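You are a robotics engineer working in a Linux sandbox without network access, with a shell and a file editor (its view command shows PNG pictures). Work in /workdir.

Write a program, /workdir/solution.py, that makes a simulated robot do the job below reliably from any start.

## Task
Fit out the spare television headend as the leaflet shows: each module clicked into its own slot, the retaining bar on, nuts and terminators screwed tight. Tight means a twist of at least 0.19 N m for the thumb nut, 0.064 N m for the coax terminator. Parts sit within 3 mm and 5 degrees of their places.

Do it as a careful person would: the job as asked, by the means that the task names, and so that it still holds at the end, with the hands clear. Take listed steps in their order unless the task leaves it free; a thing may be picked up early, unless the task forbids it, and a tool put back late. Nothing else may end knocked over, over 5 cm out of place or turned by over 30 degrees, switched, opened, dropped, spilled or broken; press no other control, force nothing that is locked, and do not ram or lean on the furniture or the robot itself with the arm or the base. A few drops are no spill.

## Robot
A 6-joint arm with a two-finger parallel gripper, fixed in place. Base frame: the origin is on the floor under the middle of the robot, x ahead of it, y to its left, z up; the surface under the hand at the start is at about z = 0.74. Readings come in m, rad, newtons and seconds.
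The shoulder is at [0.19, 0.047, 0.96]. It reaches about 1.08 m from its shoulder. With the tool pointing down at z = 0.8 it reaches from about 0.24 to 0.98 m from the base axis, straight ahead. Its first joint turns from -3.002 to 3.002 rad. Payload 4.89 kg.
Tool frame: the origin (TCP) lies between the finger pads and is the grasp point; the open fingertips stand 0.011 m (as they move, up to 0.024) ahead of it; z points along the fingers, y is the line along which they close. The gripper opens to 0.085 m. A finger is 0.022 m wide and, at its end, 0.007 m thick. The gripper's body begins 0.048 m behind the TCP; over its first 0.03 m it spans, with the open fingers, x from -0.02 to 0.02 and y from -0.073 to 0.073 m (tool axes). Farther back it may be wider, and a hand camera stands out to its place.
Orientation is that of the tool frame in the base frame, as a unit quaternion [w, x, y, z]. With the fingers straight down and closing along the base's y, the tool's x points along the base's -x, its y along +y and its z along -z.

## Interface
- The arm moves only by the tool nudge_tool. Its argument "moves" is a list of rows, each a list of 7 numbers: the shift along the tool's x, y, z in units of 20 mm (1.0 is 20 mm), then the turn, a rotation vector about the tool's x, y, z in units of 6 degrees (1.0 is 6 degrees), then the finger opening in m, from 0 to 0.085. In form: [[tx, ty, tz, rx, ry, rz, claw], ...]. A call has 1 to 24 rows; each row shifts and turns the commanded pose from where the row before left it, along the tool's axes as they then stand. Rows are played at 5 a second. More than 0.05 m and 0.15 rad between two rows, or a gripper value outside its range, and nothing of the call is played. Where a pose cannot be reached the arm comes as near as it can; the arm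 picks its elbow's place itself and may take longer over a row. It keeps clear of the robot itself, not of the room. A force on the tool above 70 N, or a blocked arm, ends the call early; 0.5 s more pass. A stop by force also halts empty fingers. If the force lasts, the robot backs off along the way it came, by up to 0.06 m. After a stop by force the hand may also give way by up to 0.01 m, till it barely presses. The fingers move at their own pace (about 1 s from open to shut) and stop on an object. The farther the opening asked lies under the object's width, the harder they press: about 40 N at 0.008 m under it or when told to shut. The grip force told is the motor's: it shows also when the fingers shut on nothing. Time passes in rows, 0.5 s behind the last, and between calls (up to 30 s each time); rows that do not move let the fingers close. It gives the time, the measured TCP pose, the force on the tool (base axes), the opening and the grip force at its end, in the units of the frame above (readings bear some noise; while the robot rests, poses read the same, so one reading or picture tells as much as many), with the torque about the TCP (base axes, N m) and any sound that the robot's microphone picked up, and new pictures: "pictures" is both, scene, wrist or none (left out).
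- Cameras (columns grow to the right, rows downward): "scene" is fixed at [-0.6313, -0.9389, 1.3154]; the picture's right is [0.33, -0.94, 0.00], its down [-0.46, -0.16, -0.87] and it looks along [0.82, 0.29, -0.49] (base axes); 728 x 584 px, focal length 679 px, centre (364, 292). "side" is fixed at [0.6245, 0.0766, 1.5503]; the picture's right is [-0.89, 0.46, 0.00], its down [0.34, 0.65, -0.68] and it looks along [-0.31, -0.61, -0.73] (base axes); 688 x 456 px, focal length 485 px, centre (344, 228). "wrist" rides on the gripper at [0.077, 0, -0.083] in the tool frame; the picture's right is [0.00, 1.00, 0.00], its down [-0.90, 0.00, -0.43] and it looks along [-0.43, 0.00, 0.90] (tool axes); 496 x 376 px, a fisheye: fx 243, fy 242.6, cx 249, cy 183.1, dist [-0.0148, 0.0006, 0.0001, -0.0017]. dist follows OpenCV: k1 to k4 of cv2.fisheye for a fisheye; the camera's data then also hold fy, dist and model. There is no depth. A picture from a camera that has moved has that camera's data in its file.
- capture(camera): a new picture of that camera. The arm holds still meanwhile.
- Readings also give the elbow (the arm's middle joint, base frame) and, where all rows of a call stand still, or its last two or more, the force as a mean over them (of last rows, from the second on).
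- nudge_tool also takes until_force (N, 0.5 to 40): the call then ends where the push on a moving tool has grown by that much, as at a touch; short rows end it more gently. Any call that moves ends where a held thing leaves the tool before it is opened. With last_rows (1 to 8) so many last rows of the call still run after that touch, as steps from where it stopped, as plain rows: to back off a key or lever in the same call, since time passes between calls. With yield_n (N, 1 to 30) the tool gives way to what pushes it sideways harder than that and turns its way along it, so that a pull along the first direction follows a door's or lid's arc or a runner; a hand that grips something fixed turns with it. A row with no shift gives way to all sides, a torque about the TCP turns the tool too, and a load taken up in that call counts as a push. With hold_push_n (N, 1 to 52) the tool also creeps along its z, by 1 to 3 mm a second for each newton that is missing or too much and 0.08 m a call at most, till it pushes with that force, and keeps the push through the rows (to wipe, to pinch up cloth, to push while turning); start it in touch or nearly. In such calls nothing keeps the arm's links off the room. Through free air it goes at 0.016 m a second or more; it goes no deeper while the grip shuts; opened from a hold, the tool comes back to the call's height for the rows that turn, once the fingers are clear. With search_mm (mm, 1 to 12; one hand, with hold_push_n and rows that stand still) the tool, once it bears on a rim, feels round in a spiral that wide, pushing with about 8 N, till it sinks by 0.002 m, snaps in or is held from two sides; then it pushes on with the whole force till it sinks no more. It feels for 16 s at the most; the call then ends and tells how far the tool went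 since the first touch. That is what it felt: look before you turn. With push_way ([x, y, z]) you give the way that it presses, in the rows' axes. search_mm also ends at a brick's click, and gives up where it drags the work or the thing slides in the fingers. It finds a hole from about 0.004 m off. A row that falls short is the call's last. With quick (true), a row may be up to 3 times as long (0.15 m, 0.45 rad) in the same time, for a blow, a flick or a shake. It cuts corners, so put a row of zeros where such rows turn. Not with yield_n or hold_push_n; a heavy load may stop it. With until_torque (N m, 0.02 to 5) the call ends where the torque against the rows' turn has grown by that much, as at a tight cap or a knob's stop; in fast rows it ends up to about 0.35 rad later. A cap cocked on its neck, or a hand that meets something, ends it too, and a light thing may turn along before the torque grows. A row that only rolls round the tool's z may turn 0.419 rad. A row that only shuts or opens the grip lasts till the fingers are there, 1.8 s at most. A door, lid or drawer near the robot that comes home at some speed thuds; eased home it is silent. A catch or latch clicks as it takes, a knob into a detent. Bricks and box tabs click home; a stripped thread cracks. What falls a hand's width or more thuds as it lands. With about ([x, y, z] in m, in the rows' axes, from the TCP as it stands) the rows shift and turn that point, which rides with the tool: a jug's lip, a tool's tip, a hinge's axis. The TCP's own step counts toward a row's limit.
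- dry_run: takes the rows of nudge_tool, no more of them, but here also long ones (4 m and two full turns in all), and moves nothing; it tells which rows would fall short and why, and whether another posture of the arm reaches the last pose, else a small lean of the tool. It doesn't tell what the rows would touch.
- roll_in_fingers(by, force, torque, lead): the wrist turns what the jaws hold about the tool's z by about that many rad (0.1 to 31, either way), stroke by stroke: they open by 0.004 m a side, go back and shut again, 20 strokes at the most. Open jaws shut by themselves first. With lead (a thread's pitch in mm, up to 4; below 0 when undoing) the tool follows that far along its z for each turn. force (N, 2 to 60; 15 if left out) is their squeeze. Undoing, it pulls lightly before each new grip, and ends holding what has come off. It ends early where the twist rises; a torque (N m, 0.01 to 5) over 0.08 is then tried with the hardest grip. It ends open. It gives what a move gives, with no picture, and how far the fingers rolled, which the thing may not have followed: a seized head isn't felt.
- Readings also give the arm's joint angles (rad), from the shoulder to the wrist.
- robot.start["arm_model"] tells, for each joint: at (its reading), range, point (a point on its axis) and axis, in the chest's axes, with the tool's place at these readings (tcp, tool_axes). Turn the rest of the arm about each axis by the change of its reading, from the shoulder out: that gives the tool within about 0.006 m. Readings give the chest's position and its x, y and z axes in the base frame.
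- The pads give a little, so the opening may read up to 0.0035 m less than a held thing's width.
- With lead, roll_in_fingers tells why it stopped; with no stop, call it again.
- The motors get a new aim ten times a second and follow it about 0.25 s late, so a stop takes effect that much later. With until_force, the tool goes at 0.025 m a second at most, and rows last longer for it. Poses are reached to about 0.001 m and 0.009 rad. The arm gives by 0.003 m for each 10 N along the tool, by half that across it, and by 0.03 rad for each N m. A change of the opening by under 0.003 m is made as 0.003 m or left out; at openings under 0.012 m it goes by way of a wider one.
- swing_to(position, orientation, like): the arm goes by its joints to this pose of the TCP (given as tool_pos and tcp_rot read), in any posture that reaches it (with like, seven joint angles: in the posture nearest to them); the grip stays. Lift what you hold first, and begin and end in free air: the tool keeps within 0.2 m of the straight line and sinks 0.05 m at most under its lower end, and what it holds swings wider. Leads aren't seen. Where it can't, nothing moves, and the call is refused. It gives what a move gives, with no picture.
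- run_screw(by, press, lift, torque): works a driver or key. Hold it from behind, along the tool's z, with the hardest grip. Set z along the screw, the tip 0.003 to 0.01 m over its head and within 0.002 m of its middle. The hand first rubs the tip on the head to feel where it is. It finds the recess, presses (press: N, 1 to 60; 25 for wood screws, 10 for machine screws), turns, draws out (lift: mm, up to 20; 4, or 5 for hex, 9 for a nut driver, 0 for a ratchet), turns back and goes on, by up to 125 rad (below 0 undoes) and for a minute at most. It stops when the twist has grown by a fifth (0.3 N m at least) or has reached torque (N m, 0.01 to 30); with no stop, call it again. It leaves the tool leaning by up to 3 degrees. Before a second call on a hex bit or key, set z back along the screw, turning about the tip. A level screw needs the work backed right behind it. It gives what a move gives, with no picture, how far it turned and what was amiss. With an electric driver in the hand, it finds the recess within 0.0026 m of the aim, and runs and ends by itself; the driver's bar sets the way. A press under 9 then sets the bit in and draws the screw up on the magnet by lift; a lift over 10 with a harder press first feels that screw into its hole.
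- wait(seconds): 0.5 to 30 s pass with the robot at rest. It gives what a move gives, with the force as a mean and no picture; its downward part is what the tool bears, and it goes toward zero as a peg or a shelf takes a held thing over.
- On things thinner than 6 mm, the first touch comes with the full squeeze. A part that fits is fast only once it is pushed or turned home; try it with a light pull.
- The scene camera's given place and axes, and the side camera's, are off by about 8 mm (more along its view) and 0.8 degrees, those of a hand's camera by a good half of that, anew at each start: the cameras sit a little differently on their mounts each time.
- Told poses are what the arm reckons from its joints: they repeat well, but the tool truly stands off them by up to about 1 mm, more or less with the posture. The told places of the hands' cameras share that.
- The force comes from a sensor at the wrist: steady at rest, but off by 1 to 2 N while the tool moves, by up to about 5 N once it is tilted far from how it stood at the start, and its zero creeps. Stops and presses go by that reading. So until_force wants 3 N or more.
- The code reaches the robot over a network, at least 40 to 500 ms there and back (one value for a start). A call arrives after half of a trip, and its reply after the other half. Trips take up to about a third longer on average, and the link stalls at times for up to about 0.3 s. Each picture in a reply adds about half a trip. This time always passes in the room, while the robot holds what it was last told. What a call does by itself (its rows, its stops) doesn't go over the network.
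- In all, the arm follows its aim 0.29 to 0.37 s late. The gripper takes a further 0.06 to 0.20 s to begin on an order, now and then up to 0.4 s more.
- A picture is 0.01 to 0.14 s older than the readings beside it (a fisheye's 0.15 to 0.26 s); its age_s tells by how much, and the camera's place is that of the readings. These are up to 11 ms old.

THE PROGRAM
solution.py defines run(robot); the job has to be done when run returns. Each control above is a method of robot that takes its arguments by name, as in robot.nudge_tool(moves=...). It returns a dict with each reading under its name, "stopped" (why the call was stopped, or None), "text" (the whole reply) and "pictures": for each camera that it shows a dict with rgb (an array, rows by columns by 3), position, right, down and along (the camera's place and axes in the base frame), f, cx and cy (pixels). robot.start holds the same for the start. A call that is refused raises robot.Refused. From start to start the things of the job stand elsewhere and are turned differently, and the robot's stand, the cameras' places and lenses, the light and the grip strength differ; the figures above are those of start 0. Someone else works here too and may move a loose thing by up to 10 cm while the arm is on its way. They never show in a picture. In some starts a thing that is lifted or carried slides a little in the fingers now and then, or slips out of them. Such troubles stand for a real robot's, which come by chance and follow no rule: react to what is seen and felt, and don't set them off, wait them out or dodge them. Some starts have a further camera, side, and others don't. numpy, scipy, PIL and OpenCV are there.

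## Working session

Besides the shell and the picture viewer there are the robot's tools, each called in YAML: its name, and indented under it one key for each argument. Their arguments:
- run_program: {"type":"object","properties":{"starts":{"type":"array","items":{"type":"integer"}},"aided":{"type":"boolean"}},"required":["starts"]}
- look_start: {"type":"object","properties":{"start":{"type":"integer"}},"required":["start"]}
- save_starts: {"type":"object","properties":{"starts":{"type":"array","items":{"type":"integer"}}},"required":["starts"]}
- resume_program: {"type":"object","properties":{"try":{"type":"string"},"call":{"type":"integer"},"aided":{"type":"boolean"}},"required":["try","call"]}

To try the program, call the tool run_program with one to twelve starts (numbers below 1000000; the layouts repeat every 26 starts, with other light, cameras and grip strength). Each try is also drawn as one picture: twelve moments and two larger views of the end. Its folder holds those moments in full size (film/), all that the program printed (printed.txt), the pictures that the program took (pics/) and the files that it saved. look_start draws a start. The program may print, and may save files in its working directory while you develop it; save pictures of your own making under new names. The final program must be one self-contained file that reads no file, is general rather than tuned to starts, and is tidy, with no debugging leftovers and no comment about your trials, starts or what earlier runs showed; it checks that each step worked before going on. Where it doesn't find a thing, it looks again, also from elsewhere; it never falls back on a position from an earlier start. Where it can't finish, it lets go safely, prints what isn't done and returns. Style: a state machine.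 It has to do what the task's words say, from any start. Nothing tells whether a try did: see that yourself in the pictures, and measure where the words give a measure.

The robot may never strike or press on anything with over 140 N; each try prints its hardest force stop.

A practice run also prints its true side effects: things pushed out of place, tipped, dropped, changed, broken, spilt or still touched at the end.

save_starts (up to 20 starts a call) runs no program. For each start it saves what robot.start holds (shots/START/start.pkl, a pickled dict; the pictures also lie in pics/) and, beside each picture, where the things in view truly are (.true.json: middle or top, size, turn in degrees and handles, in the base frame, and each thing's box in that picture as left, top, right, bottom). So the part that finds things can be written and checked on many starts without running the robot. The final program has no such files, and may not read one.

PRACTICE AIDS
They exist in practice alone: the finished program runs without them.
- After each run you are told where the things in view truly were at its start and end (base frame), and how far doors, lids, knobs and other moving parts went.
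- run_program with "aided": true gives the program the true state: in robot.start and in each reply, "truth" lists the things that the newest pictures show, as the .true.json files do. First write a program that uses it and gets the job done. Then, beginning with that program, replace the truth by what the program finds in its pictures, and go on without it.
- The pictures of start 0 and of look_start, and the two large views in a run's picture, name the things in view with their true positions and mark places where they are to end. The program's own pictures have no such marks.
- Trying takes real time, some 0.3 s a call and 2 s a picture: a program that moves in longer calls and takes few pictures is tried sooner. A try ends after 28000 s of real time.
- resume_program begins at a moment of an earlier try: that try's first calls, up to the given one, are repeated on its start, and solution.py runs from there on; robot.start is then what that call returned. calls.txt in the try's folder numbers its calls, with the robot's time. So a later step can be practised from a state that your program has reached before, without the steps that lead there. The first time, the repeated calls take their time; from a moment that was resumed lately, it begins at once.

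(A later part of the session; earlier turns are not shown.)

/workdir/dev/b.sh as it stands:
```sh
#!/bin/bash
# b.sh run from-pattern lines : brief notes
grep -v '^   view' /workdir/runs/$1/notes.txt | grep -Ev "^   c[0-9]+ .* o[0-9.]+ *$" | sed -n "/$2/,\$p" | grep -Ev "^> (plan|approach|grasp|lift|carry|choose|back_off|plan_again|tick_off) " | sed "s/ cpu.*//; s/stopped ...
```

```bash
cd /workdir && cat src/g_arm.py src/h_plan.py
```

```text
from h_plan import *  # BUILD-DROP


# --------------------------------------------------------------------------------------------
# The arm
# --------------------------------------------------------------------------------------------
class Setback(Exception):
    """A step did not work; the job looks again and goes on."""


class Dropped(Setback):
    """The held part has left the fingers."""


def tool_pose(reply):
    w, x, y, z = reply["tcp_rot"]
    return pose(reply["tool_pos"], Rotation.from_quat([x, y, z, w]).as_rotvec())


class Arm:
    def __init__(self, robot):
        self.robot = robot
        self.kin = Kinematics(robot.start)
        self.heard = ""  # every sound since this was last cleared
        self.take(robot.start)
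        self.aim = self.tool  # the commanded pose, from which the next row counts
        self.claw = min(self.opening, 0.085)
        self.held_width = None
        self.camera = Camera(robot.start["pictures"]["wrist"], self.tool)

    def take(self, reply):
        self.reply = reply
        self.tool = tool_pose(reply)
        self.q = np.delete(reply["joint angles"], 2)
        self.opening = reply["opening"]
        self.short = any(key.startswith("out of reach") for key in reply)
        self.stopped = reply["stopped"] or "out of reach" * self.short
        self.heard += str(reply.get("heard", ""))
        self.force = np.array(reply.get("mean force", reply["contact_force"]))

    def play(self, poses, still=0, **options):
        """Runs the tool through the poses. Tells whether it got to the end."""
        poses = list(poses)
        poses += [poses[-1] if poses else self.aim] * still
        calls = -(-len(poses) // 24)
        for part in np.array_split(np.arange(len(poses)), calls):
            rows, aim = [], self.aim
            for i in part:
                step, aim = inv(aim) @ poses[i], poses[i]
                rows.append([*(step[:3, 3] / 0.02).tolist(), *(rotvec_of(step) / (6 * DEG)).tolist(), float(self.claw)])
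            extra = {key: value for key, value in options.items() if key != "pictures" or part[-1] == len(poses) - 1}
            self.take(self.robot.nudge_tool(moves=rows, **extra))
            self.aim = aim
            trace_call(self, len(rows), extra)  # BUILD-DROP
            if self.stopped or "hold_push_n" in options:
                self.aim = self.tool
                break
        if self.held_width and self.opening < self.held_width - 5 * MM:
            raise Dropped("it slipped out of the fingers")
        if self.short:
            raise Setback("the arm fell short")
        return not self.stopped

    def line(self, goal, step=0.02, **options):
        distance, angle = gap(self.aim, goal)
        count = int(max(distance / step, angle / 0.1)) + 1
        return self.play([blend(self.aim, goal, (i + 1) / count) for i in range(count)], **options)

    def follow(self, route, step, **options):
        """Runs along joint waypoints, easing in and out at each, and comes to rest."""
        poses = []
        for a, b in zip(route, route[1:]):
            fine = [self.kin.forward(q) for q in np.linspace(a, b, 21)]
            length = np.cumsum([0] + [max(np.divide(gap(A, B), (step, 0.125))) for A, B in zip(fine, fine[1:])])
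            if length[-1] > 0.01:
                speeds = np.minimum(1, 0.4 * np.arange(1, int(length[-1]) + 4))
                speeds = np.minimum(speeds, speeds[::-1])
                marks = np.interp(np.cumsum(speeds) / speeds.sum() * length[-1], length, np.linspace(0, 1, 21))
                poses += [self.kin.forward(a + (b - a) * mark) for mark in [*marks, 1]]
        arrived = self.play(poses, still=2, **options)
        if arrived:
            self.aim = blend(self.aim, self.tool, 0.5)
        return arrived

    def touch(self, goal, force):
        """Creeps toward the goal. Tells whether the tool met something on the way."""
        return not self.line(goal, step=1.5 * MM, until_force=force, still=2)

    def grip(self, opening):
        self.claw = opening
        self.play([], still=1)

    def roll(self, thread):
        """Screws on what lies between the fingers, and tells by what angle."""
        self.take(self.robot.roll_in_fingers(by=12, torque=thread.torque, lead=thread.pitch))
        self.aim, self.claw = self.tool, self.opening
        trace_call(self, 0, dict(roll=1))  # BUILD-DROP
        return max(self.reply["fingers rolled"], 0.1)

    def look(self):
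        """The picture that came with the last reply, or a new one."""
        picture = (self.reply.get("pictures") or {}).get("wrist") or self.robot.capture(camera="wrist")["pictures"]["wrist"]
        view = View(self.camera, picture, self.tool, self.opening)
        trace_view(self, view, picture)  # BUILD-DROP
        return view


class Pilot:
    """Takes the hand and its load through the known scene."""

    def __init__(self, arm, scene):
        self.arm, self.scene = arm, scene
        self.load = None  # the held part's surface, in the tool's frame

    def space(self):
        return self.scene.space(self.arm.kin)

    def travel(self, goals, opening=None, **options):
        """Goes to the first of the goals to which there is a clear way, and returns it; None if there is none."""
        arm, space = self.arm, self.space()
        opening = arm.claw if opening is None else opening
        width = arm.opening if self.load is not None else min(opening, arm.claw)
        for goal in goals:
            route = space.route(arm.q, goal, width, self.load)
            if route is not None:
                if opening < arm.claw:
                    arm.grip(opening)
                if not arm.follow(route, 0.045 if self.load is None else 0.03, **options):
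                    raise Setback(f"the arm was stopped: {arm.stopped}")
                if opening > arm.claw:
                    arm.grip(opening)
                return goal
        return None

    def reach(self, *goals, **options):
        goal = self.travel(goals, **options)
        if goal is None:
            raise Setback("there is no clear way")
        return goal

    def viewpoints(self, target, distance, wish, roll, subject, unlike):
        """Tool poses for a look at the target, each with a cost."""
        arm = self.arm
        directions = [-UP, wish] + [np.array([np.sin(t) * np.cos(a), np.sin(t) * np.sin(a), -np.cos(t)])
                                    for t in np.radians([14, 28, 42, 56]) for a in np.arange(12) * 30 * DEG]
        points = target[None] if subject is None else apply(subject.pose, subject.kind.facets[0][::4])
        others = [] if subject is None else self.scene.placed(subject)
        for direction in directions:
            if any(direction @ unit(target - view.eye) > np.cos(26 * DEG) for view in unlike):
                continue
            eye = target - distance * direction
            cost = np.arccos(min(1, direction @ wish)) + 1.5 * np.mean(sight(eye, points + 0.01 * unit(eye - points), others, 0) < 1)
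            for turn in np.arange(12) * 30 * DEG if roll is None else roll + np.radians([0, 20, -20]):
                T = frame(eye, (np.cos(turn), np.sin(turn), 0), direction) @ inv(arm.camera.mount)
                q = arm.kin.solve(T) if T[2, 2] < -0.45 else None
                if q is not None and q[2] > 0.3:
                    yield cost + 0.12 * np.abs(q - arm.q).max() + 0.3 * np.arccos(-T[2, 2]), T

    def look_at(self, target, distance, wish=-UP, roll=None, subject=None, unlike=()):
        """A list with one view of the target, from another side than those it is to be unlike; empty if there is no way."""
        arm, space = self.arm, self.space()
        opening = arm.claw if self.load is not None else 0.085
        options = [(cost + 0.6 * (far - 1), T) for far in (1, 1.35, 1.9)
                   for cost, T in self.viewpoints(np.asarray(target), far * distance, unit(wish), roll, subject, unlike)]
        goals = (T for _, T in sorted(options, key=lambda option: option[0]) if space.room(T, opening, self.load) > 0.02)
        wanted = dict(pictures="wrist") if opening <= arm.claw else {}
        return [] if self.travel(itertools.islice(goals, 12), opening, **wanted) is None else [arm.look()]

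    def look_round(self, target, distance, count, subject=None, wish=-UP):
        views = []
        for _ in range(count):
            views += self.look_at(target, distance, wish, subject=subject, unlike=views)
        return views
from f4_scene import *  # BUILD-DROP

# --------------------------------------------------------------------------------------------
# Choosing holds
# --------------------------------------------------------------------------------------------
STAND_OFF = 0.06  # the hand comes to a part, and leaves it, along this much of its own axis
LIFT = 0.025  # a part leaves the table, and comes to it, straight up and down over this height
LET_GO = 0.012  # a module may be let go this far above its seat

Hold = collections.namedtuple("Hold", "cost tool")
Move = collections.namedtuple("Move", "grasp tool lift target to_seat")


def load_of(part, T):
    """The part's surface as balls, for its pose in any frame."""
    points = apply(T, part.kind.skin)
    return np.column_stack([points, np.zeros(len(points))])


class Place:
    """A pose in which a part is picked up or put down; it leaves or comes from `rise` above."""

    def __init__(self, kind, space, T, rise):
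        self.kind, self.space, self.pose, self.rise = kind, space, T, rise
        self.hold = functools.cache(self.best_hold)

    def best_hold(self, grasp):
        kin, reachable = self.space.kin, []
        for T in self.pose @ self.kind.turns @ grasp.tool:
            q = kin.solve(T) if T[2, 2] < -0.2 else None
            if q is not None:
                reachable.append(Hold(0.4 * (1 + T[2, 2]) + 0.6 * ramp(q[2], 0.6, 0.15) + 0.15 * ramp(abs(q[5]), 0.5, 3), T))
        best = Hold(np.inf, None)
        for cost, T in sorted(reachable, key=lambda hold: hold.cost):
            if cost < best.cost:
                best = min(best, Hold(cost + self.crowding(T, grasp), T), key=lambda hold: hold.cost)
        return best

    def crowding(self, T, grasp):
        """The cost of having little room around a tool pose; infinite if the hand cannot come, grip and leave."""
        stations = [(T, grasp.gape), (T, grasp.width), (shift(z=self.rise) @ T, grasp.width)]
        stations += [(T @ shift(z=-back), grasp.gape) for back in (0.02, 0.04, STAND_OFF)]
        qs = [self.space.kin.solve(S) for S, _ in stations]
        if any(q is None for q in qs) or np.ptp(qs, axis=0).max() > 1.2:
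            return np.inf
        least = FAR
        for (S, opening), q in zip(stations, qs):
            least = min(least, self.space.room(S, opening, q=q))
            if least < 0:
                return np.inf
        return 0.5 * ramp(least, 0.006, 0)


class Planner:
    """Finds the next move of a part: to its seat if one hold will do, else to a free spot on the table."""

    def __init__(self, scene, kinematics, part):
        self.scene, self.part, self.kind = scene, part, part.kind
        self.space = scene.space(kinematics, part)
        slack = LET_GO * part.is_module
        self.seat = Place(self.kind, self.space, shift(z=slack) @ scene.seat(part), part.hover - slack)
        self.onward = functools.cache(self.best_onward)
        self.pick = functools.cache(self.best_pick)

    def stops(self):
        """Poses on bare table, well within reach, in which the part may rest."""
        scene, kind = self.scene, self.kind
        points, bare = scene.floor[::4, ::4].reshape(-1, 3), scene.bare[::4, ::4].ravel()
        reach = np.linalg.norm((points - self.space.kin.base)[:, :2], axis=1)
        room = np.min([bare] + [shape.distance(apply(inv(T), points + 0.01 * UP)) for shape, T in scene.placed(self.part)], axis=0)
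        worth = np.minimum(room, 0.15) - 0.5 * np.maximum(abs(reach - 0.55) - 0.1, 0) - 0.1 * np.linalg.norm(points - self.seat.pose[:3, 3], axis=1)
        worth[room < kind.girth / 2 + 0.03] = -np.inf
        stops = []
        while len(stops) < 12 * (1 + len(kind.rests)) and worth.max() > -np.inf:
            point = points[worth.argmax()]
            worth[np.linalg.norm(points - point, axis=1) < 0.15] = -np.inf
            poses = np.array([shift(*point[:2], scene.table) @ turn @ rest for rest in kind.rests for turn in [np.eye(4), *SPINS]])
            for T in poses[kind.unlike(poses, np.zeros(len(poses)), len(poses), MM)]:
                if self.space.solids.room(load_of(self.part, T)) > 0.025:
                    stops.append(Place(kind, self.space, T, LIFT))
        return stops

    def best_onward(self, grasp, stops_left):
        """The cost to the end for the part held in a grasp, and the place where it goes next."""
        if stops_left == 0:
            return self.seat.hold(grasp).cost if grasp.final else np.inf, self.seat
        options = [(self.pick(stop, stops_left - 1)[0] + stop.hold(grasp).cost, stop)
                   for stop in self.stops if self.pick(stop, stops_left - 1)[0] < np.inf]
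        return min(options, key=lambda option: option[0], default=(np.inf, None))

    def best_pick(self, place, stops_left):
        """The cost to the end for the part lying in a place, and the grasp to take it in."""
        best = np.inf, None
        for grasp in self.kind.grasps:
            if grasp.cost < best[0] and (grasp.final or stops_left) and place.hold(grasp).cost < np.inf:
                cost = grasp.cost + place.hold(grasp).cost + self.onward(grasp, stops_left)[0]
                best = min(best, (cost, grasp), key=lambda option: option[0])
        return best

    def lift_off(self):
        """How far the part has to rise to be clear of what it stands in or leans on."""
        rises = np.arange(2 * LIFT if self.part.is_module and self.part.pose[2, 2] > 0.9 else LIFT, 0.13, 0.005)
        return next((r for r in rises if self.space.room_of(load_of(self.part, shift(z=r - 0.008) @ self.part.pose)) > 0.003), rises[-1])

    def move(self, grasp, tool, lift, held, place):
        """The target is the part's pose: in the chassis's frame for its seat, else in the base frame."""
        target = place.hold(grasp).tool @ held
        return Move(grasp, tool, lift, self.part.seat @ inv(place.pose) @ target if place is self.seat else target, place is self.seat)

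    def from_rest(self):
        source = Place(self.kind, self.space, self.part.pose, self.lift_off())
        for stops in range(3):
            cost, grasp = self.pick(source, stops)
            if cost < np.inf:
                note(f"  plan cost {cost:.2f} stops {stops} grasp {self.kind.grasps.index(grasp)} w{grasp.width * 1e3:.0f} lift {source.rise:.3f}")  # BUILD-DROP
                tool = source.hold(grasp).tool
                return self.move(grasp, tool, source.rise, inv(tool) @ self.part.pose, self.onward(grasp, stops)[1])
        return None

    def from_hand(self, grasp, held, set_down):
        """The same for a part that is in the fingers already; with `set_down` it goes to the table in any case."""
        grasp = copy.copy(grasp)
        grasp.tool = inv(held)
        for stops in range(set_down, 3):
            cost, place = self.onward(grasp, stops)
            if cost < np.inf:
                return self.move(grasp, None, 0, held, place)
        return None
```

```bash
cd /workdir && W=200 dev/b.sh 018_start36 'start_thread' 60
```

```text
> start_thread left thumb nut t229
   c59 p[575.1,76.1,885.4] d[0.2,0.5,8.0] F[-0.9,0.9,0.8] o0.0252 {uf3} STOP 
   c60 p[575.0,76.3,883.3] d[-0.1,0.2,-2.1] F[-0.8,0.2,8.1] o0.0245 {'hold_push_n': 8, 'search_mm': 4} STOP it sank and bears agai{'went': [0.0003, 0.0005, -0.0008]}
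  on thread 5.9 of 9.1
> catch_thread left thumb nut t240
   c61 p[575.1,76.4,887.2] d[0.1,0.1,-0.1] F[-0.3,-0.1,-0.4] o0.0245 {uf3}  
  pull before False 9.8
   c62 p[575.0,76.1,883.2] d[0.1,0.5,5.8] F[0.5,0.6,1.1] o0.0245 {uf3} STOP 
   c63 p[574.0,75.7,882.9] d[0.1,-0.6,-0.3] F[0.7,-2.2,5.1] o0.0245 {'hold_push_n': 6}  
   c64 p[575.9,75.0,882.5] d[0.8,0.6,-0.4] F[-0.8,3.6,5.3] o0.0245 {'hold_push_n': 6}  {'out of reach, approached as far as the arm can': 'row 23 (row 23: joint 6 at its end (1 is at the shoulder); sh
!! left thumb nut: the arm fell short
   c65 p[574.5,72.4,892.1] d[-0.1,-2.4,-7.3] F[1.3,-8.4,-17.4] o0.0245 {uf25}  
  held left thumb nut 0.59 at[-173,-45,132] tilt1 slid[0.0,-0.1,0.4][0.0,1.5,-0.0] TRUE[1.6,-0.8,1.3]
  sight chassis 0.39 at[-1,-2,59] tilt0 moved 3.3 TRUE[3.0,-1.7,4.7]
> find_chassis_again left thumb nut t259
   c67 p[589.1,-114.7,1027.2] d[-1.0,2.2,2.7] F[-0.8,-0.6,0.0] o0.0151  STOP the held thing left th{'heard': 'thud, thud'}
!! left thumb nut: it slipped out of the fingers
   c68 p[589.1,-114.7,1047.4] d[0.0,0.0,0.2] F[0.3,-1.1,-0.5] o0.0432 {uf25}  
> search left thumb nut t265
  find left thumb nut 0.73 at[-67,3,122] tilt9 TRUE[1.5,0.0,1.8]
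> inspect left thumb nut t276
  follow left thumb nut 0.84 at[-67,2,122] tilt7 moved 1.0 TRUE[2.2,-0.3,2.1]
  hole None -0.055909156799316406
  polish left thumb nut 1.00 at[-67,2,122] tilt7 moved 0.0 TRUE[2.2,-0.3,2.2]
  plan cost 0.25 stops 0 grasp 0 w25 lift 0.025
  confirm left thumb nut 0.65 at[-67,3,122] tilt7 moved 0.7 TRUE[1.9,0.3,2.2]
  polish left thumb nut 1.00 at[-67,2,122] tilt7 moved 0.0 TRUE[2.1,-0.1,2.2]
   c78 p[623.6,-33.3,881.7] d[0.5,-0.1,0.2] F[0.4,0.1,1.0] o0.0428 {uf6}  
   c80 p[622.0,-33.3,881.5] d[-1.1,-0.1,-25.0] F[-1.5,1.0,-4.2] o0.0259 {uf15} STOP 
   c81 p[622.0,-33.3,881.5] d[-1.1,-0.1,-0.0] F[-6.6,-0.8,-1.2] o0.0259 {uf5} STOP 
!! left thumb nut: it is caught on something
   c84 p[629.2,-34.5,961.2] d[0.4,0.3,0.1] F[0.1,0.1,0.7] o0.0428 {uf25}  
> inspect left thumb nut t306
  follow left thumb nut 0.74 at[-67,1,122] tilt5 moved 0.6 TRUE[2.6,-0.8,2.3]
  hole None -0.017194509506225586
  polish left thumb nut 1.00 at[-67,1,122] tilt5 moved 0.0 TRUE[2.6,-0.8,2.3]
  plan cost 0.25 stops 0 grasp 0 w25 lift 0.025
  confirm left thumb nut 0.74 at[-66,1,122] tilt5 moved 0.5 TRUE[2.6,-0.3,2.3]
  polish left thumb nut 1.00 at[-67,1,122] tilt5 moved 0.0 TRUE[2.6,-0.6,2.2]
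   c91 p[621.4,-33.8,881.6] d[0.4,0.0,0.1] F[-0.3,-0.3,0.9] o0.0432 {uf6}  
   c93 p[620.4,-33.3,882.0] d[-0.6,0.5,-24.5] F[-1.3,0.9,-7.8] o0.0259 {uf15} STOP 
   c94 p[620.9,-33.2,882.0] d[-0.1,0.6,0.5] F[-4.6,3.1,-5.6] o0.0259 {uf5} STOP 
!! left thumb nut: it is caught on something
   c97 p[625.1,-34.9,962.0] d[-0.8,-0.2,0.2] F[-0.3,0.2,0.0] o0.0428 {uf25}  
> inspect left thumb nut t335
  follow left thumb nut 0.73 at[-67,1,122] tilt4 moved 0.7 TRUE[2.0,-0.8,1.9]
  hole None 0.005783557891845703
  polish left thumb nut 1.00 at[-67,1,122] tilt4 moved 0.0 TRUE[2.0,-0.8,1.9]
  plan cost 0.25 stops 0 grasp 0 w25 lift 0.025
  confirm left thumb nut 0.74 at[-67,1,122] tilt4 moved 0.2 TRUE[1.9,-0.7,1.9]
  polish left thumb nut 1.00 at[-67,1,122] tilt4 moved 0.0 TRUE[2.0,-0.7,1.9]
   c104 p[620.7,-33.5,881.8] d[0.4,0.5,-0.1] F[0.4,-0.7,0.6] o0.0428 {uf6}  
   c106 p[619.7,-33.5,882.5] d[-0.6,0.5,-24.4] F[-0.2,1.2,-9.1] o0.0259 {uf15} STOP 
   c107 p[619.9,-33.4,882.5] d[-0.4,0.6,0.6] F[-3.0,1.4,-8.4] o0.0256 {uf5} STOP 
!! left thumb nut: it is caught on something
   c110 p[623.7,-35.6,961.8] d[-0.0,0.0,-0.5] F[0.0,-0.7,0.1] o0.0428 {uf25}  
> inspect left thumb nut t364
  follow left thumb nut 0.74 at[-67,0,122] tilt4 moved 1.0 TRUE[1.7,-0.7,1.8]
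  hole None -0.010249853134155273
  polish left thumb nut 1.00 at[-67,0,122] tilt4 moved 0.0 TRUE[1.7,-0.7,2.0]
```

```bash
cd /workdir && W=210 dev/b.sh 018_start38 'start_thread' 130 | grep -Ev "^  (polish|confirm|hole|follow|plan cost)" | head -110
```

```text
> start_thread left thumb nut t334
   c80 p[575.3,-123.9,885.2] d[-0.1,1.1,6.4] F[0.2,0.2,-0.6] o0.0251 {uf3} STOP 
  on thread 6.4 of 9.1
> catch_thread left thumb nut t340
   c81 p[575.4,-124.3,890.8] d[0.1,-0.4,1.6] F[0.4,0.3,-0.5] o0.0251 {uf3}  
  pull before False 12.0
   c82 p[574.7,-124.7,886.9] d[-0.7,0.3,8.1] F[-0.2,1.2,0.3] o0.0247 {uf3} STOP 
   c83 p[574.9,-125.0,884.9] d[-0.7,0.0,-2.0] F[-5.5,1.4,6.6] o0.0243 {'hold_push_n': 6}  
   c84 p[574.7,-124.9,884.4] d[0.4,-1.0,-0.5] F[-5.8,-0.3,7.3] o0.0243 {'hold_push_n': 6}  
   c85 p[574.7,-124.9,884.4] d[0.0,0.0,-5.0] F[-0.4,0.1,0.0] o0.0243 {uf3} STOP 
  caught 5.6 5.6
> screw left thumb nut t355
   c87 p[575.1,-126.3,882.9] d[0.0,0.0,0.0] F[0.0,0.3,-0.3] o0.0372 {'roll': 1}  {'fingers rolled': 12.008, 'strokes': 5}
  screw 3.7 hand 4.1 off [-0.3 -1.3] tilt 2.4
   c89 p[575.2,-124.8,880.2] d[0.0,0.0,0.0] F[0.1,0.4,-0.3] o0.0361 {'roll': 1}  {'fingers rolled': 12.008, 'strokes': 5}
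  screw 1.8 hand 1.4 off [-0.2  0.2] tilt 1.1
   c91 p[574.6,-124.9,879.4] d[0.0,0.0,0.0] F[0.3,0.2,-0.2] o0.0361 {'roll': 1} the twist at the wrist rose to the torque asked for {'fingers rolled': 11.24, 'strokes': 6}
  screw 0.0 hand 0.6 off [-0.8  0.1] tilt 0.2
> inspect right thumb nut t530
  level right thumb nut 1.00 at[290,-68,9] tilt0 moved 0.0 TRUE[-0.9,-0.5,-1.1]
  level right thumb nut 1.00 at[290,-68,9] tilt0 moved 0.0 TRUE[-0.8,-0.7,-1.1]
   c101 p[554.1,-587.8,768.7] d[0.3,0.5,-0.2] F[0.2,0.4,-0.1] o0.0429 {uf6}  
   c103 p[554.1,-587.8,793.8] d[0.3,0.5,-0.1] F[0.2,0.5,-0.6] o0.0251 {uf15}  
  held right thumb nut 0.83 at[121,-44,143] tilt31 slid[13.4,0.4,0.1][-0.0,-30.8,0.0] TRUE[-0.7,-3.7,-3.4]
  sight chassis 0.93 at[1,0,59] tilt0 moved 0.7 TRUE[-2.1,-0.9,-0.8]
> start_thread right thumb nut t567
   c106 p[577.0,-435.1,887.1] d[0.1,-0.4,15.8] F[0.6,-1.4,0.7] o0.0251 {uf3} STOP 
   c107 p[577.1,-435.4,882.6] d[0.1,-0.3,-4.5] F[0.6,-2.2,7.3] o0.0247 {'hold_push_n': 8, 'search_mm': 4} STOP it sank and bears agai{'went': [0.0, -0.0003, -0.0043]}
  on thread 11.3 of 9.1
!! right thumb nut: it did not find its thread
   c108 p[577.2,-422.3,899.7] d[-0.1,0.3,-0.4] F[0.0,0.3,0.0] o0.0243 {uf25}  
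  sight chassis 0.64 at[1,0,59] tilt0 moved 1.2 TRUE[-2.1,-0.3,-0.8]
  held right thumb nut 0.79 at[125,-43,139] tilt0 slid[-1.3,0.1,0.8][-0.0,-0.3,0.0] TRUE[-1.0,-0.5,-3.3]
  sight chassis 0.99 at[1,0,59] tilt0 moved 1.0 TRUE[-2.0,-0.5,-0.8]
> start_thread right thumb nut t590
   c112 p[576.2,-434.9,883.3] d[-0.7,-0.4,10.6] F[-0.8,0.2,0.2] o0.0243 {uf3} STOP 
   c113 p[576.0,-434.7,883.3] d[-0.2,0.2,0.0] F[-1.2,-0.2,8.0] o0.0243 {'hold_push_n': 8, 'search_mm': 4} STOP it sank and bears agai{'went': [-0.0002, 0.0002, 0.0001]}
  on thread 10.5 of 9.1
!! right thumb nut: it did not find its thread
   c114 p[577.0,-434.7,893.0] d[0.1,-0.6,-0.3] F[0.2,-0.8,0.0] o0.0243 {uf25}  
  sight chassis 0.64 at[1,0,59] tilt0 moved 1.2 TRUE[-1.3,-0.4,-0.8]
  held right thumb nut 0.75 at[124,-44,139] tilt0 slid[-0.3,0.2,0.9][-0.0,-0.1,0.0] TRUE[-0.7,-1.2,-1.9]
  sight chassis 1.00 at[1,0,59] tilt0 moved 1.1 TRUE[-1.1,-0.5,-0.8]
> start_thread right thumb nut t610
   c118 p[576.5,-435.8,882.9] d[-0.5,0.4,9.3] F[0.3,-0.9,0.5] o0.0243 {uf3} STOP 
   c119 p[576.2,-435.6,882.9] d[-0.3,0.2,0.0] F[0.2,0.2,7.5] o0.0243 {'hold_push_n': 8, 'search_mm': 4} STOP it sank and bears agai{'went': [-0.0004, 0.0003, 0.0001]}
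  on thread 9.2 of 9.1
!! right thumb nut: it did not find its thread
   c120 p[576.5,-433.3,894.9] d[-0.3,0.2,0.2] F[0.2,-0.4,-0.4] o0.0243 {uf25}  
  sight chassis 0.59 at[1,0,59] tilt0 moved 1.5 TRUE[-1.2,-0.3,-0.8]
  held right thumb nut 0.84 at[124,-44,139] tilt0 slid[-0.5,0.1,0.9][-0.0,-0.1,0.0] TRUE[-1.4,-0.3,-1.3]
  sight chassis 0.99 at[1,0,59] tilt0 moved 1.5 TRUE[-1.1,-0.3,-0.8]
> start_thread right thumb nut t647
   c124 p[576.3,-435.5,883.0] d[-0.7,-0.5,8.4] F[-2.0,-0.7,-2.0] o0.0243 {uf3} STOP 
   c125 p[576.0,-435.2,883.0] d[-0.3,0.3,0.0] F[-1.7,-0.8,7.8] o0.0243 {'hold_push_n': 8, 'search_mm': 4} STOP it sank and bears agai{'went': [-0.0005, 0.0002, 0.0001]}
  on thread 8.3 of 9.1
!! right thumb nut: it did not find its thread
   c126 p[576.4,-433.4,895.8] d[-0.2,0.3,0.2] F[0.0,-0.3,-0.1] o0.0243 {uf25}  
  sight chassis 0.62 at[2,0,59] tilt0 moved 1.8 TRUE[-1.2,0.2,-0.8]
  held right thumb nut 0.93 at[124,-44,140] tilt0 slid[-0.1,0.2,0.5][-0.0,-0.1,0.0] TRUE[-1.3,-0.2,-1.2]
  sight chassis 1.00 at[1,0,59] tilt0 moved 1.4 TRUE[-1.1,-0.4,-0.8]
> start_thread right thumb nut t689
   c130 p[576.6,-433.9,885.3] d[-0.2,-0.3,10.2] F[0.6,-0.5,1.3] o0.0243 {uf3} STOP 
   c131 p[576.7,-435.7,882.7] d[0.1,-1.8,-2.6] F[-1.1,-0.4,7.8] o0.0243 {'hold_push_n': 8, 'search_mm': 4} STOP it sank and bears agai{'went': [0.0002, -0.0017, -0.0023]}
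  on thread 7.6 of 9.1
> catch_thread right thumb nut t701
   c132 p[577.3,-436.0,886.0] d[0.6,-0.3,-0.7] F[0.2,-0.4,-0.2] o0.0243 {uf3}  
  pull before False 10.9
   c133 p[576.8,-435.8,882.9] d[0.0,-2.2,7.8] F[-3.0,0.4,-2.3] o0.0243 {uf3} STOP 
   c134 p[586.7,-427.7,882.6] d[-0.8,1.6,-0.3] F[-1.9,-3.8,7.6] o0.0243 {'hold_push_n': 6}  
   c135 p[566.4,-420.6,882.7] d[-0.7,-2.4,0.1] F[-5.4,-2.3,5.0] o0.0243 {'hold_push_n': 6}  
   c136 p[566.5,-420.4,882.7] d[0.1,0.2,-5.0] F[-2.5,-1.2,0.7] o0.0243 {uf3} STOP 
  caught 7.4 7.4
> screw right thumb nut t716
   c138 p[566.6,-420.5,882.3] d[0.0,0.0,0.0] F[0.8,0.8,0.4] o0.0365 {'roll': 1} the twist at the wrist rose to the torque asked for {'fingers rolled': 0.0, 'strokes': 2}
  screw 7.4 hand 7.2 off [-10.2  13.1] tilt 30.9
!! right thumb nut: it did not come tight
   c141 p[566.9,-420.7,942.1] d[0.3,-0.2,-0.2] F[0.4,1.0,-0.4] o0.0433 {uf25}  
> inspect right thumb nut t744
> take_to_screw right thumb nut t757
   c147 p[577.8,-423.1,882.4] d[0.1,0.3,0.0] F[-0.2,-0.0,-0.2] o0.0437 {uf6}  
> screw right thumb nut t764
   c148 p[576.4,-424.9,881.8] d[0.0,0.0,0.0] F[0.1,0.1,-0.4] o0.0384 {'roll': 1}  {'fingers rolled': 12.008, 'strokes': 5}
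  screw 2.1 hand 3.5 off [-1.  -2.4] tilt 0.9
   c150 p[576.3,-424.5,878.6] d[0.0,0.0,0.0] F[0.5,0.1,-0.2] o0.0384 {'roll': 1}  {'fingers rolled': 12.008, 'strokes': 5}
  screw 0.2 hand 0.3 off [-1.1 -2. ] tilt 0.9
   c152 p[576.3,-424.4,877.4] d[0.0,0.0,0.0] F[0.2,-0.2,-0.2] o0.0384 {'roll': 1}  {'fingers rolled': 12.008, 'strokes': 6}
  screw -1.7 hand -0.9 off [-1.1 -1.9] tilt 0.6
   c154 p[576.4,-424.5,878.4] d[0.0,0.0,0.0] F[0.4,-0.3,-0.2] o0.0388 {'roll': 1} the twist at the wrist rose to the torque asked for {'fingers rolled': 1.414, 'strokes': 3}
  screw -1.9 hand 0.1 off [-1. -2.] tilt 0.4
> inspect front terminator t941
  level front terminator 1.00 at[123,85,7] tilt90 moved 0.0 TRUE[-0.7,-0.3,-0.9]
  level front terminator 1.00 at[123,85,7] tilt90 moved 0.0 TRUE[-0.7,-0.3,-0.9]
   c167 p[716.0,-411.2,769.3] d[-0.1,-0.1,-0.1] F[-0.0,-0.6,-0.8] o0.0334 {uf6}  
!! front terminator: the fingers did not close on it
   c170 p[736.0,-389.0,821.3] d[-0.1,-0.3,-0.0] F[-0.5,-0.6,-1.2] o0.0327 {uf25}  
> inspect front terminator t994
  level front terminator 1.00 at[124,82,7] tilt90 moved 0.0 TRUE[-1.1,-0.3,-0.9]
  level front terminator 1.00 at[124,82,7] tilt90 moved 0.0 TRUE[-1.0,-0.5,-0.9]
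   c181 p[711.9,-412.2,769.6] d[-0.7,-0.1,0.2] F[0.1,-0.1,-0.8] o0.0331 {uf6}  
   c183 p[712.0,-412.4,794.4] d[-0.6,-0.3,0.0] F[-0.1,0.0,-1.2] o0.0141 {uf15}  
  held front terminator 0.53 at[167,-219,36] tilt0 slid[1.0,0.1,1.1][-0.0,0.4,0.0] TRUE[0.0,0.1,-1.2]
> put_down front terminator t1048
   c186 p[389.8,-487.9,770.3] d[-0.1,0.1,0.4] F[1.3,-0.6,0.6] o0.0141 {uf4}  
   c187 p[389.6,-487.9,764.6] d[-0.3,0.1,12.7] F[1.4,-0.6,1.6] o0.0141 {uf3} STOP 
> inspect front terminator t1058
  find front terminator 0.72 at[167,-219,10] tilt0 moved 2.1 TRUE[-1.1,-1.9,-0.6]
  level front terminator 1.00 at[167,-219,10] tilt0 moved 0.0 TRUE[-1.1,-1.9,-0.6]
  level front terminator 1.00 at[167,-219,10] tilt0 moved 0.0 TRUE[-1.0,-1.8,-0.6]
   c196 p[402.3,-466.8,768.8] d[0.3,-0.6,-0.5] F[0.4,-0.4,-0.2] o0.0327 {uf6}  
```

```bash
cd /workdir && W=210 dev/b.sh 018_start38 'inspect front terminator t1058' 130 | grep -Ev "^  (polish|confirm|hole|follow|plan cost|level)" | head -90
```

```text
> inspect front terminator t1058
  find front terminator 0.72 at[167,-219,10] tilt0 moved 2.1 TRUE[-1.1,-1.9,-0.6]
   c196 p[402.3,-466.8,768.8] d[0.3,-0.6,-0.5] F[0.4,-0.4,-0.2] o0.0327 {uf6}  
   c198 p[402.2,-466.8,794.0] d[0.2,-0.6,-0.3] F[0.1,-0.5,-0.7] o0.0148 {uf15}  
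  held front terminator 0.51 at[167,-16,127] tilt0 slid[-0.3,0.0,-0.2][-0.0,-0.2,0.0] TRUE[0.7,-0.6,-0.8]
  sight chassis 0.49 at[1,0,59] tilt0 moved 1.1 TRUE[-1.0,-0.6,-0.9]
> find_chassis_again front terminator t1090
  held front terminator 0.58 at[167,-16,128] tilt0 slid[-0.4,-0.0,0.1][0.0,-0.3,-0.0] TRUE[0.9,0.2,-0.6]
  sight chassis 0.84 at[0,-1,59] tilt0 moved 0.7 TRUE[-0.3,-0.8,-0.9]
> start_thread front terminator t1110
   c205 p[604.2,-466.1,867.3] d[-1.1,-0.4,3.5] F[-0.5,-0.6,0.2] o0.0148 {uf3} STOP 
  on thread 3.5 of 9.0
> catch_thread front terminator t1116
   c206 p[604.1,-466.1,867.3] d[-0.1,0.0,-4.0] F[-0.7,-0.8,-0.1] o0.0148 {uf3} STOP 
  pull before True 3.5
   c207 p[604.1,-466.1,867.3] d[-1.2,-0.4,3.5] F[-0.8,-1.2,0.0] o0.0148 {uf3} STOP 
   c208 p[604.9,-466.3,867.2] d[0.8,-0.2,-0.1] F[-1.1,-1.6,5.2] o0.0141 {'hold_push_n': 6}  
   c209 p[604.3,-466.5,866.5] d[-0.7,0.0,-0.7] F[-4.2,-0.4,5.5] o0.0141 {'hold_push_n': 6}  
   c210 p[604.3,-466.5,866.5] d[0.0,0.0,-5.0] F[-0.3,-0.7,-0.2] o0.0141 {uf3} STOP 
  caught 2.7 2.7
> screw front terminator t1129
   c212 p[604.3,-466.2,865.2] d[0.0,0.0,0.0] F[0.5,-0.4,-0.2] o0.022 {'roll': 1}  {'fingers rolled': 12.008, 'strokes': 5}
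  screw 1.2 hand 1.4 off [-1.  -0.5] tilt 0.8
   c214 p[604.6,-466.3,863.8] d[0.0,0.0,0.0] F[0.3,-0.4,-0.7] o0.022 {'roll': 1} the twist at the wrist rose to the torque asked for {'fingers rolled': 9.338, 'strokes': 5}
  screw 0.0 hand 0.0 off [-0.7 -0.6] tilt 0.0
> inspect rear terminator t1234
   c226 p[424.1,-714.8,772.2] d[0.1,0.4,0.2] F[0.1,-0.2,-0.2] o0.038 {uf6}  
   c228 p[423.9,-715.0,797.7] d[-0.1,0.2,0.7] F[0.7,-0.2,-0.9] o0.0201 {uf15}  
  held rear terminator 0.90 at[27,-221,33] tilt90 slid[0.5,-0.0,-0.3][0.0,0.2,-0.0] TRUE[-0.2,-0.3,-1.1]
> put_down rear terminator t1303
   c230 p[401.8,-328.5,777.9] d[-0.3,-0.2,0.0] F[0.4,-0.4,-0.4] o0.0201 {uf4}  
   c231 p[402.0,-328.6,772.5] d[-0.1,-0.3,12.6] F[0.5,0.1,-0.3] o0.0201 {uf3} STOP 
> inspect rear terminator t1313
   c244 p[391.7,-341.5,767.2] d[-0.4,0.1,-0.6] F[1.0,-0.5,0.4] o0.0331 {uf6}  
   c246 p[391.8,-341.8,792.1] d[-0.3,-0.2,-0.7] F[0.9,-0.4,0.4] o0.0141 {uf15}  
  held rear terminator 0.89 at[189,-201,35] tilt1 slid[-1.0,0.0,-0.2][-0.0,-0.6,-0.0] TRUE[-0.1,-0.3,0.9]
> put_down rear terminator t1368
   c249 p[421.3,-467.8,773.1] d[-0.2,0.4,-0.1] F[0.4,0.0,-1.1] o0.0141 {uf4}  
   c250 p[421.1,-467.8,765.9] d[-0.4,0.4,10.7] F[0.9,0.1,-0.2] o0.0141 {uf3} STOP 
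> inspect rear terminator t1378
   c260 p[422.8,-486.7,768.9] d[0.1,0.3,-0.4] F[0.3,0.2,-0.2] o0.0331 {uf6}  
   c262 p[422.8,-486.7,793.9] d[0.1,0.3,-0.4] F[0.3,0.1,-0.7] o0.0137 {uf15}  
  held rear terminator 0.46 at[167,26,127] tilt0 slid[-0.7,-0.0,-0.3][0.0,-0.1,0.0] TRUE[0.8,-0.7,-0.5]
  sight chassis 0.91 at[0,0,59] tilt0 moved 0.8 TRUE[-1.3,-0.6,-0.8]
> start_thread rear terminator t1417
   c265 p[647.3,-464.7,873.9] d[-0.1,0.4,10.3] F[0.0,0.0,0.3] o0.0137 {uf3} STOP 
   c266 p[645.4,-465.2,867.3] d[-1.9,-0.5,-6.6] F[-0.8,0.5,6.0] o0.0137 {'hold_push_n': 8, 'search_mm': 4} STOP it sank and bears agai{'went': [-0.0019, -0.0006, -0.0065]}
  on thread 3.7 of 9.0
> catch_thread rear terminator t1426
   c267 p[645.4,-465.2,867.7] d[0.0,0.0,-3.6] F[0.3,-0.1,-0.6] o0.0137 {uf3} STOP 
  pull before True 4.1
   c268 p[645.8,-465.3,867.3] d[-1.6,-0.2,3.7] F[-0.4,-0.2,0.2] o0.0137 {uf3} STOP 
   c269 p[645.6,-465.7,867.3] d[-0.1,-0.0,0.0] F[-1.2,1.6,7.6] o0.0137 {'hold_push_n': 6}  
   c270 p[648.0,-466.4,867.0] d[0.2,-0.2,-0.3] F[-0.9,1.1,4.8] o0.0141 {'hold_push_n': 6}  
   c271 p[648.0,-466.4,867.0] d[0.0,0.0,-5.0] F[0.3,-0.5,-2.7] o0.0141 {uf3}  
!! rear terminator: its thread did not catch
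   c272 p[648.5,-464.3,868.5] d[0.7,1.4,-10.7] F[-0.4,3.1,-21.1] o0.0137 {uf25}  
   c273 p[648.3,-463.2,874.5] d[0.6,1.8,-11.4] F[-0.6,5.6,-21.2] o0.0141 {uf25}  
  held rear terminator 0.67 at[165,26,116] tilt0 slid[0.5,0.0,0.4][-0.0,0.1,-0.0] TRUE[0.9,-0.8,-1.7]
  sight chassis 0.40 at[2,1,59] tilt0 moved 3.2 TRUE[-1.3,1.7,3.1]
> find_chassis_again rear terminator t1449
  find chassis 0.75 at[-23,2,59] tilt0 moved 27.5 TRUE[-1.0,-1.8,-1.0]
  held rear terminator 0.77 at[162,19,127] tilt25 slid[0.2,0.1,1.4][-0.0,25.1,0.0] TRUE[8.2,-3.8,-3.2]
  sight chassis 0.97 at[1,1,59] tilt0 moved 1.0 TRUE[-1.8,-1.4,-0.8]
> start_thread rear terminator t1472
   c280 p[656.5,-440.7,866.1] d[-0.3,0.5,0.8] F[0.7,0.5,-0.4] o0.0141 {uf3}  
!! rear terminator: it met no thread
   c281 p[655.9,-440.5,887.2] d[-0.6,0.3,1.2] F[0.0,0.1,-0.7] o0.0141 {uf25}  
  held rear terminator 0.61 at[177,-210,33] tilt30 slid[-2.3,0.1,7.6][-0.0,-30.5,0.0] TRUE[-0.5,5.5,5.5]
> put_down rear terminator t1489
   c284 p[421.6,-445.3,784.7] d[0.2,0.3,0.6] F[0.2,0.2,-0.5] o0.0137 {uf4}  
   c285 p[421.1,-445.4,770.4] d[-0.3,0.2,4.3] F[0.4,-0.2,0.3] o0.0137 {uf3} STOP 
> inspect rear terminator t1500
  find rear terminator 0.76 at[158,-208,10] tilt180 moved 28.1 TRUE[-1.9,-1.2,-0.6]
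   c294 p[423.2,-444.1,768.9] d[0.4,-0.2,-0.4] F[0.2,-0.2,-0.0] o0.0327 {uf6}  
   c296 p[423.2,-443.7,794.0] d[0.4,0.2,-0.3] F[0.4,0.2,-1.1] o0.0148 {uf15}  
  held rear terminator 0.60 at[166,26,127] tilt1 slid[-0.4,-0.0,0.1][0.0,-0.4,-0.0] TRUE[0.2,-0.2,-0.7]
  sight chassis 0.94 at[1,1,59] tilt0 moved 1.2 TRUE[-1.8,-1.2,-0.8]
> start_thread rear terminator t1534
   c299 p[658.4,-443.6,873.8] d[0.8,-0.3,9.8] F[-0.2,-0.1,0.3] o0.0148 {uf3} STOP 
   c300 p[656.6,-442.4,866.8] d[-1.8,1.2,-7.0] F[-0.5,0.0,6.1] o0.0141 {'hold_push_n': 8, 'search_mm': 4} STOP it sank and bears agai{'went': [-0.0016, 0.0012, -0.007]}
  on thread 2.8 of 9.0
> catch_thread rear terminator t1543
   c301 p[656.6,-442.4,866.8] d[0.0,0.0,-4.0] F[-0.8,-0.1,-1.2] o0.0141 {uf3} STOP 
  pull before True 2.8
   c302 p[656.6,-442.4,866.8] d[-1.0,0.9,2.8] F[-0.6,0.1,-0.2] o0.0141 {uf3} STOP 
   c303 p[656.9,-442.2,866.8] d[0.3,0.2,0.0] F[-2.0,1.3,7.9] o0.0141 {'hold_push_n': 6}  
   c304 p[655.6,-442.0,866.3] d[-1.3,0.4,-0.5] F[-4.0,2.5,3.6] o0.0141 {'hold_push_n': 6}  
   c305 p[655.6,-442.1,866.2] d[0.0,-0.1,-5.1] F[-3.3,1.6,0.3] o0.0141 {uf3} STOP 
  caught 2.3 2.2
```

```bash
cd /workdir && for s in 39 40 41; do echo == $s; grep -E "pull before|caught |on thread|  screw |^!!|out of reach" runs/018_start$s/notes.txt | cut -c1-150 | head -24; done; cat src/f2_kinds.py
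```

```text
== 39
   c1 t2.5 n13 p[-24.4,-592.0,1019.5] d[-65.2,102.5,-229.2] r[42,-89,-237] F[0.2,-0.1,-0.3] o0.0852   {'out of reach, approached as far as the arm can
!! chassis: the arm fell short
  on thread 6.2 of 9.1
  pull before True 6.2
  caught 2.3 2.3
  screw 0.4 hand -0.9 off [ 0.1 -2.4] tilt 3.2
  screw -1.5 hand -1.1 off [-0. -1.] tilt 0.6
  screw -3.2 hand -2.7 off [-0.  -1.6] tilt 0.6
  on thread 6.0 of 9.1
  pull before True 6.0
  caught 0.7 0.7
  screw -1.2 hand -0.7 off [ 0.2 -0.6] tilt 2.1
  screw -3.1 hand 0.2 off [ 1.  -0.7] tilt 1.0
  screw -4.8 hand -0.6 off [ 0.7 -0.1] tilt 0.4
  on thread 3.0 of 9.0
  pull before True 3.0
  caught 1.6 1.6
  screw 0.1 hand 0.9 off [ 1.3 -0.6] tilt 0.9
  screw -1.1 hand -0.8 off [ 1.5 -0.5] tilt 0.6
  on thread 3.2 of 9.0
  pull before True 3.2
  caught 2.7 2.7
  screw 1.2 hand 1.1 off [0.9 0.3] tilt 0.6
  screw 0.0 hand -0.1 off [ 0.9 -0.1] tilt 0.6
== 40
!! retaining bar: the fingers did not close on it
!! retaining bar: it is not where it was
  on thread 6.4 of 9.1
  pull before True 6.4
   c79 t288.4 n23 p[726.7,75.5,882.5] d[0.9,0.0,-0.6] r[6,0,142] F[2.4,-2.8,4.8] o0.0252 {'hold_push_n': 6}  {'out of reach, approached as far as the 
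!! left thumb nut: the arm fell short
!! left thumb nut: it slipped out of the fingers
!! left thumb nut: it is caught on something
!! left thumb nut: it is caught on something
!! left thumb nut: it is caught on something
!! left thumb nut: it is caught on something
!! left thumb nut: it is caught on something
!! left thumb nut: it is caught on something
!! left thumb nut: it is caught on something
!! left thumb nut: it is caught on something
!! left thumb nut: it is caught on something
!! left thumb nut: it is caught on something
== 41
!! retaining bar: it did not go over the studs
  on thread 6.5 of 9.1
  pull before True 6.7
   c93 t391.3 n23 p[426.7,461.5,884.6] d[2.8,2.0,-0.5] r[9,-7,91] F[3.5,0.8,6.0] o0.0244 {'hold_push_n': 6}  {'out of reach, approached as far as the 
!! left thumb nut: the arm fell short
!! left thumb nut: it slipped out of the fingers
!! left thumb nut: it is caught on something
!! left thumb nut: it is caught on something
!! left thumb nut: it is caught on something
!! left thumb nut: it is caught on something
!! left thumb nut: it is caught on something
!! left thumb nut: it is caught on something
!! left thumb nut: it is caught on something
!! left thumb nut: it is caught on something
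!! left thumb nut: it is caught on something
!! left thumb nut: it is caught on something
from f1_edges import *  # BUILD-DROP


# --------------------------------------------------------------------------------------------
# Kinds of things: how they look, how they rest and how the hand may hold them
# --------------------------------------------------------------------------------------------
class Grasp:
    """A hold on a part: where the fingertips close (mm), along which line, and which way they point."""

    def __init__(self, tip, closing, pointing, width, gape, cost, final):
        self.width, self.gape, self.cost, self.final = width * MM, gape * MM, cost, final
        self.tool = frame(np.array(tip) * MM, closing, pointing) @ shift(z=-finger_reach(self.width))


class Kind:
    """`ups` are the ways that point up when it rests; `turns` leave it as it was, `twins` only nearly so."""

    def __init__(self, shape, colour, ups=(UP,), turns=(), twins=(), grasps=(), height=0.0):
        self.shape, self.colour, self.grasps, self.twins = shape, colour, grasps, twins
        self.turns, self.round = np.array([np.eye(4), *turns]), turns is SPINS
        self.rests = [self.resting(up) for up in ups]
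        self.found_as = [shift(z=height) @ self.resting(UP)] * bool(height) + self.rests
        self.girth = np.median(shape.high - shape.low)
        self.facets, self.creases, self.skin = shape.facets(140), shape.creases(110), shape.surface(0.012)
        margin = max(min(0.4 * self.girth, 0.01), 0.12 * self.girth)
        self.halo = Shape(*[box(*(2 * (prism.half + margin) / MM), at=prism.middle) for prism in shape.prisms]).facets(140)

    def resting(self, up):
        axis = np.cross(up, UP)
        T = pose(rotvec=unit(axis if axis.any() else (1, 0, 0)) * np.arccos(unit(up)[2])) @ shift(*-self.shape.centre)
        return shift(z=-apply(T, self.shape.corners)[:, 2].min()) @ T

    def settled(self, T, table):
        """The pose of rest that a measured pose stands for; None if it leans or lies on something else."""
        if self.round and abs(T[2, 2]) < 0.7:
            T = T @ rot_z(np.arctan2(T[2, 1], T[2, 0]))
        for rest in self.found_as:
            level = shift(*apply(T, self.shape.centre)[:2], table) @ rot_z(yaw_of(T @ inv(rest))) @ rest
            if self.differ(level, T) < 4.5 * MM:
                return level
        return None

    def differ(self, poses, T):
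        """How far the corners move from each pose to another, turns that change nothing aside."""
        marks = np.column_stack([self.shape.bounds * (UP if self.round else 1), np.ones(8)]).T
        turned = T @ self.turns[:1 if self.round else None] @ marks
        return np.linalg.norm(np.asarray(poses)[..., None, :, :] @ marks - turned, axis=-2).max(axis=-1).min(axis=-1)

    def unlike(self, poses, scores, count, apart):
        """The numbers of the best poses that lie well apart."""
        left, best = np.argsort(-scores), []
        while len(left) and len(best) < count:
            best.append(left[0])
            left = left[self.differ(poses[left], poses[left[0]]) > apart]
        return best

    def flipped(self, T, turn):
        return T @ shift(*self.shape.centre) @ turn @ shift(*-self.shape.centre)


def slant(axis, degrees):
    """The way of fingers that point down the part's z, their hand leaning toward an axis."""
    return -np.cos(degrees * DEG) * UP - np.sin(degrees * DEG) * np.array(axis, float)


X, Y = np.eye(3)[:2]
SPINS = [rot_z(k * 30 * DEG) for k in range(1, 12)]


def module_kind(thick, colour, height=0.0, plug=True):
    """A module is held by its handle, or, on its way to a better hold, by its body."""
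    grasps = []
    for way in (-1, 1):
        grasps.append(Grasp((0, HANDLE_Y, 7), way * Y, -UP, 36, 54, 0, True))
        for side in (-1, 1):
            for lean in (20, 35, 45, 55, 70, 90):
                tip = (-side * min(3, thick / 2 - 9.5), HANDLE_Y, 13.5 if lean < 80 else 17.5)
                grasps.append(Grasp(tip, way * Y, slant(side * X, lean), 36, 54, abs(lean - 45) / 60 + 0.2, lean < 60))
            for lean in (-40, -20, 0, 20, 40):
                depth = side * max(thick / 2 - 20, 5 + 11 * np.sin(abs(lean) * DEG) - thick / 2)
                grasps.append(Grasp((depth, 0, -34 - lean / 4), way * Y, slant(side * X, 90 - lean), BODY, 85, abs(lean) / 60 + 0.3, False))
            for lean in (-55, -40, -20):
                depth = side * max(thick / 2 - 20, 5 + 11 * np.sin(abs(lean) * DEG) - thick / 2)
                pointing = -side * np.cos(lean * DEG) * X - np.sin(lean * DEG) * Y
                grasps.append(Grasp((depth, -17, (FLANGE - BODY) / 2), way * UP, pointing, BODY + FLANGE, 85, abs(lean) / 60 + 0.8, False))
        for lean in (0, -20, 20, -40, 40):
            grasps.append(Grasp((0, HANDLE_Y, 11), way * X, slant(Y, lean), 12, 28, abs(lean) / 60 + 0.6, True))
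    return Kind(module_shape(thick, plug), colour, [(1, 0, 0.012), (-1, 0, 0.012)], twins=[rot_z(np.pi)], grasps=grasps, height=height)


def bar_kind():
    grasps = [Grasp((x, 0, -3.5 + 11 * np.sin(abs(lean) * DEG)), Y, slant(X, lean), 15, 34, abs(lean) / 40 + abs(x + 55) / 100, abs(x) < 60)
              for x in (-135, -95, -55, 0, 55, 95, 135) for lean in (0, -15, 15, -30, 30)]
    return Kind(Shape(box(319, 15, BAR_HEIGHT)), "light", turns=[rot_z(np.pi), rot_x(np.pi), rot_y(np.pi)], grasps=grasps)


def cap_kind(shape, colour, ups):
    """A nut or a terminator: its thread opens at the origin, toward -z."""
    width, height = round(2 * shape.high[0] / MM), shape.high[2] / MM
    grasps = [Grasp((0, 0, 4.5), Y, -UP, width, width + 18, 0, True)]
    for way in (-1, 1):
        for lean in (15, 30, 45, 60, 75, 90, 105, 120, 135, 150, 165, 180):
            low = 11 * np.sin(lean * DEG) + 2.5
            tip = (max(-4, 11 * abs(np.cos(lean * DEG)) + 2.5 - width / 2), 0, np.interp(lean, (89, 91), (low, height - low)))
            grasps.append(Grasp(tip, way * Y, slant(X, lean), width, width + 18, 0.2 + abs(lean % 90 - 45) / 200, False))
        for depth in (-3, 0, 3):
            grasps.append(Grasp((depth, 0, height / 2), way * UP, -X, height, height + 18, 0.6 + depth / 20, False))
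    return Kind(shape, colour, ups, SPINS, [rot_x(np.pi)], grasps)
```

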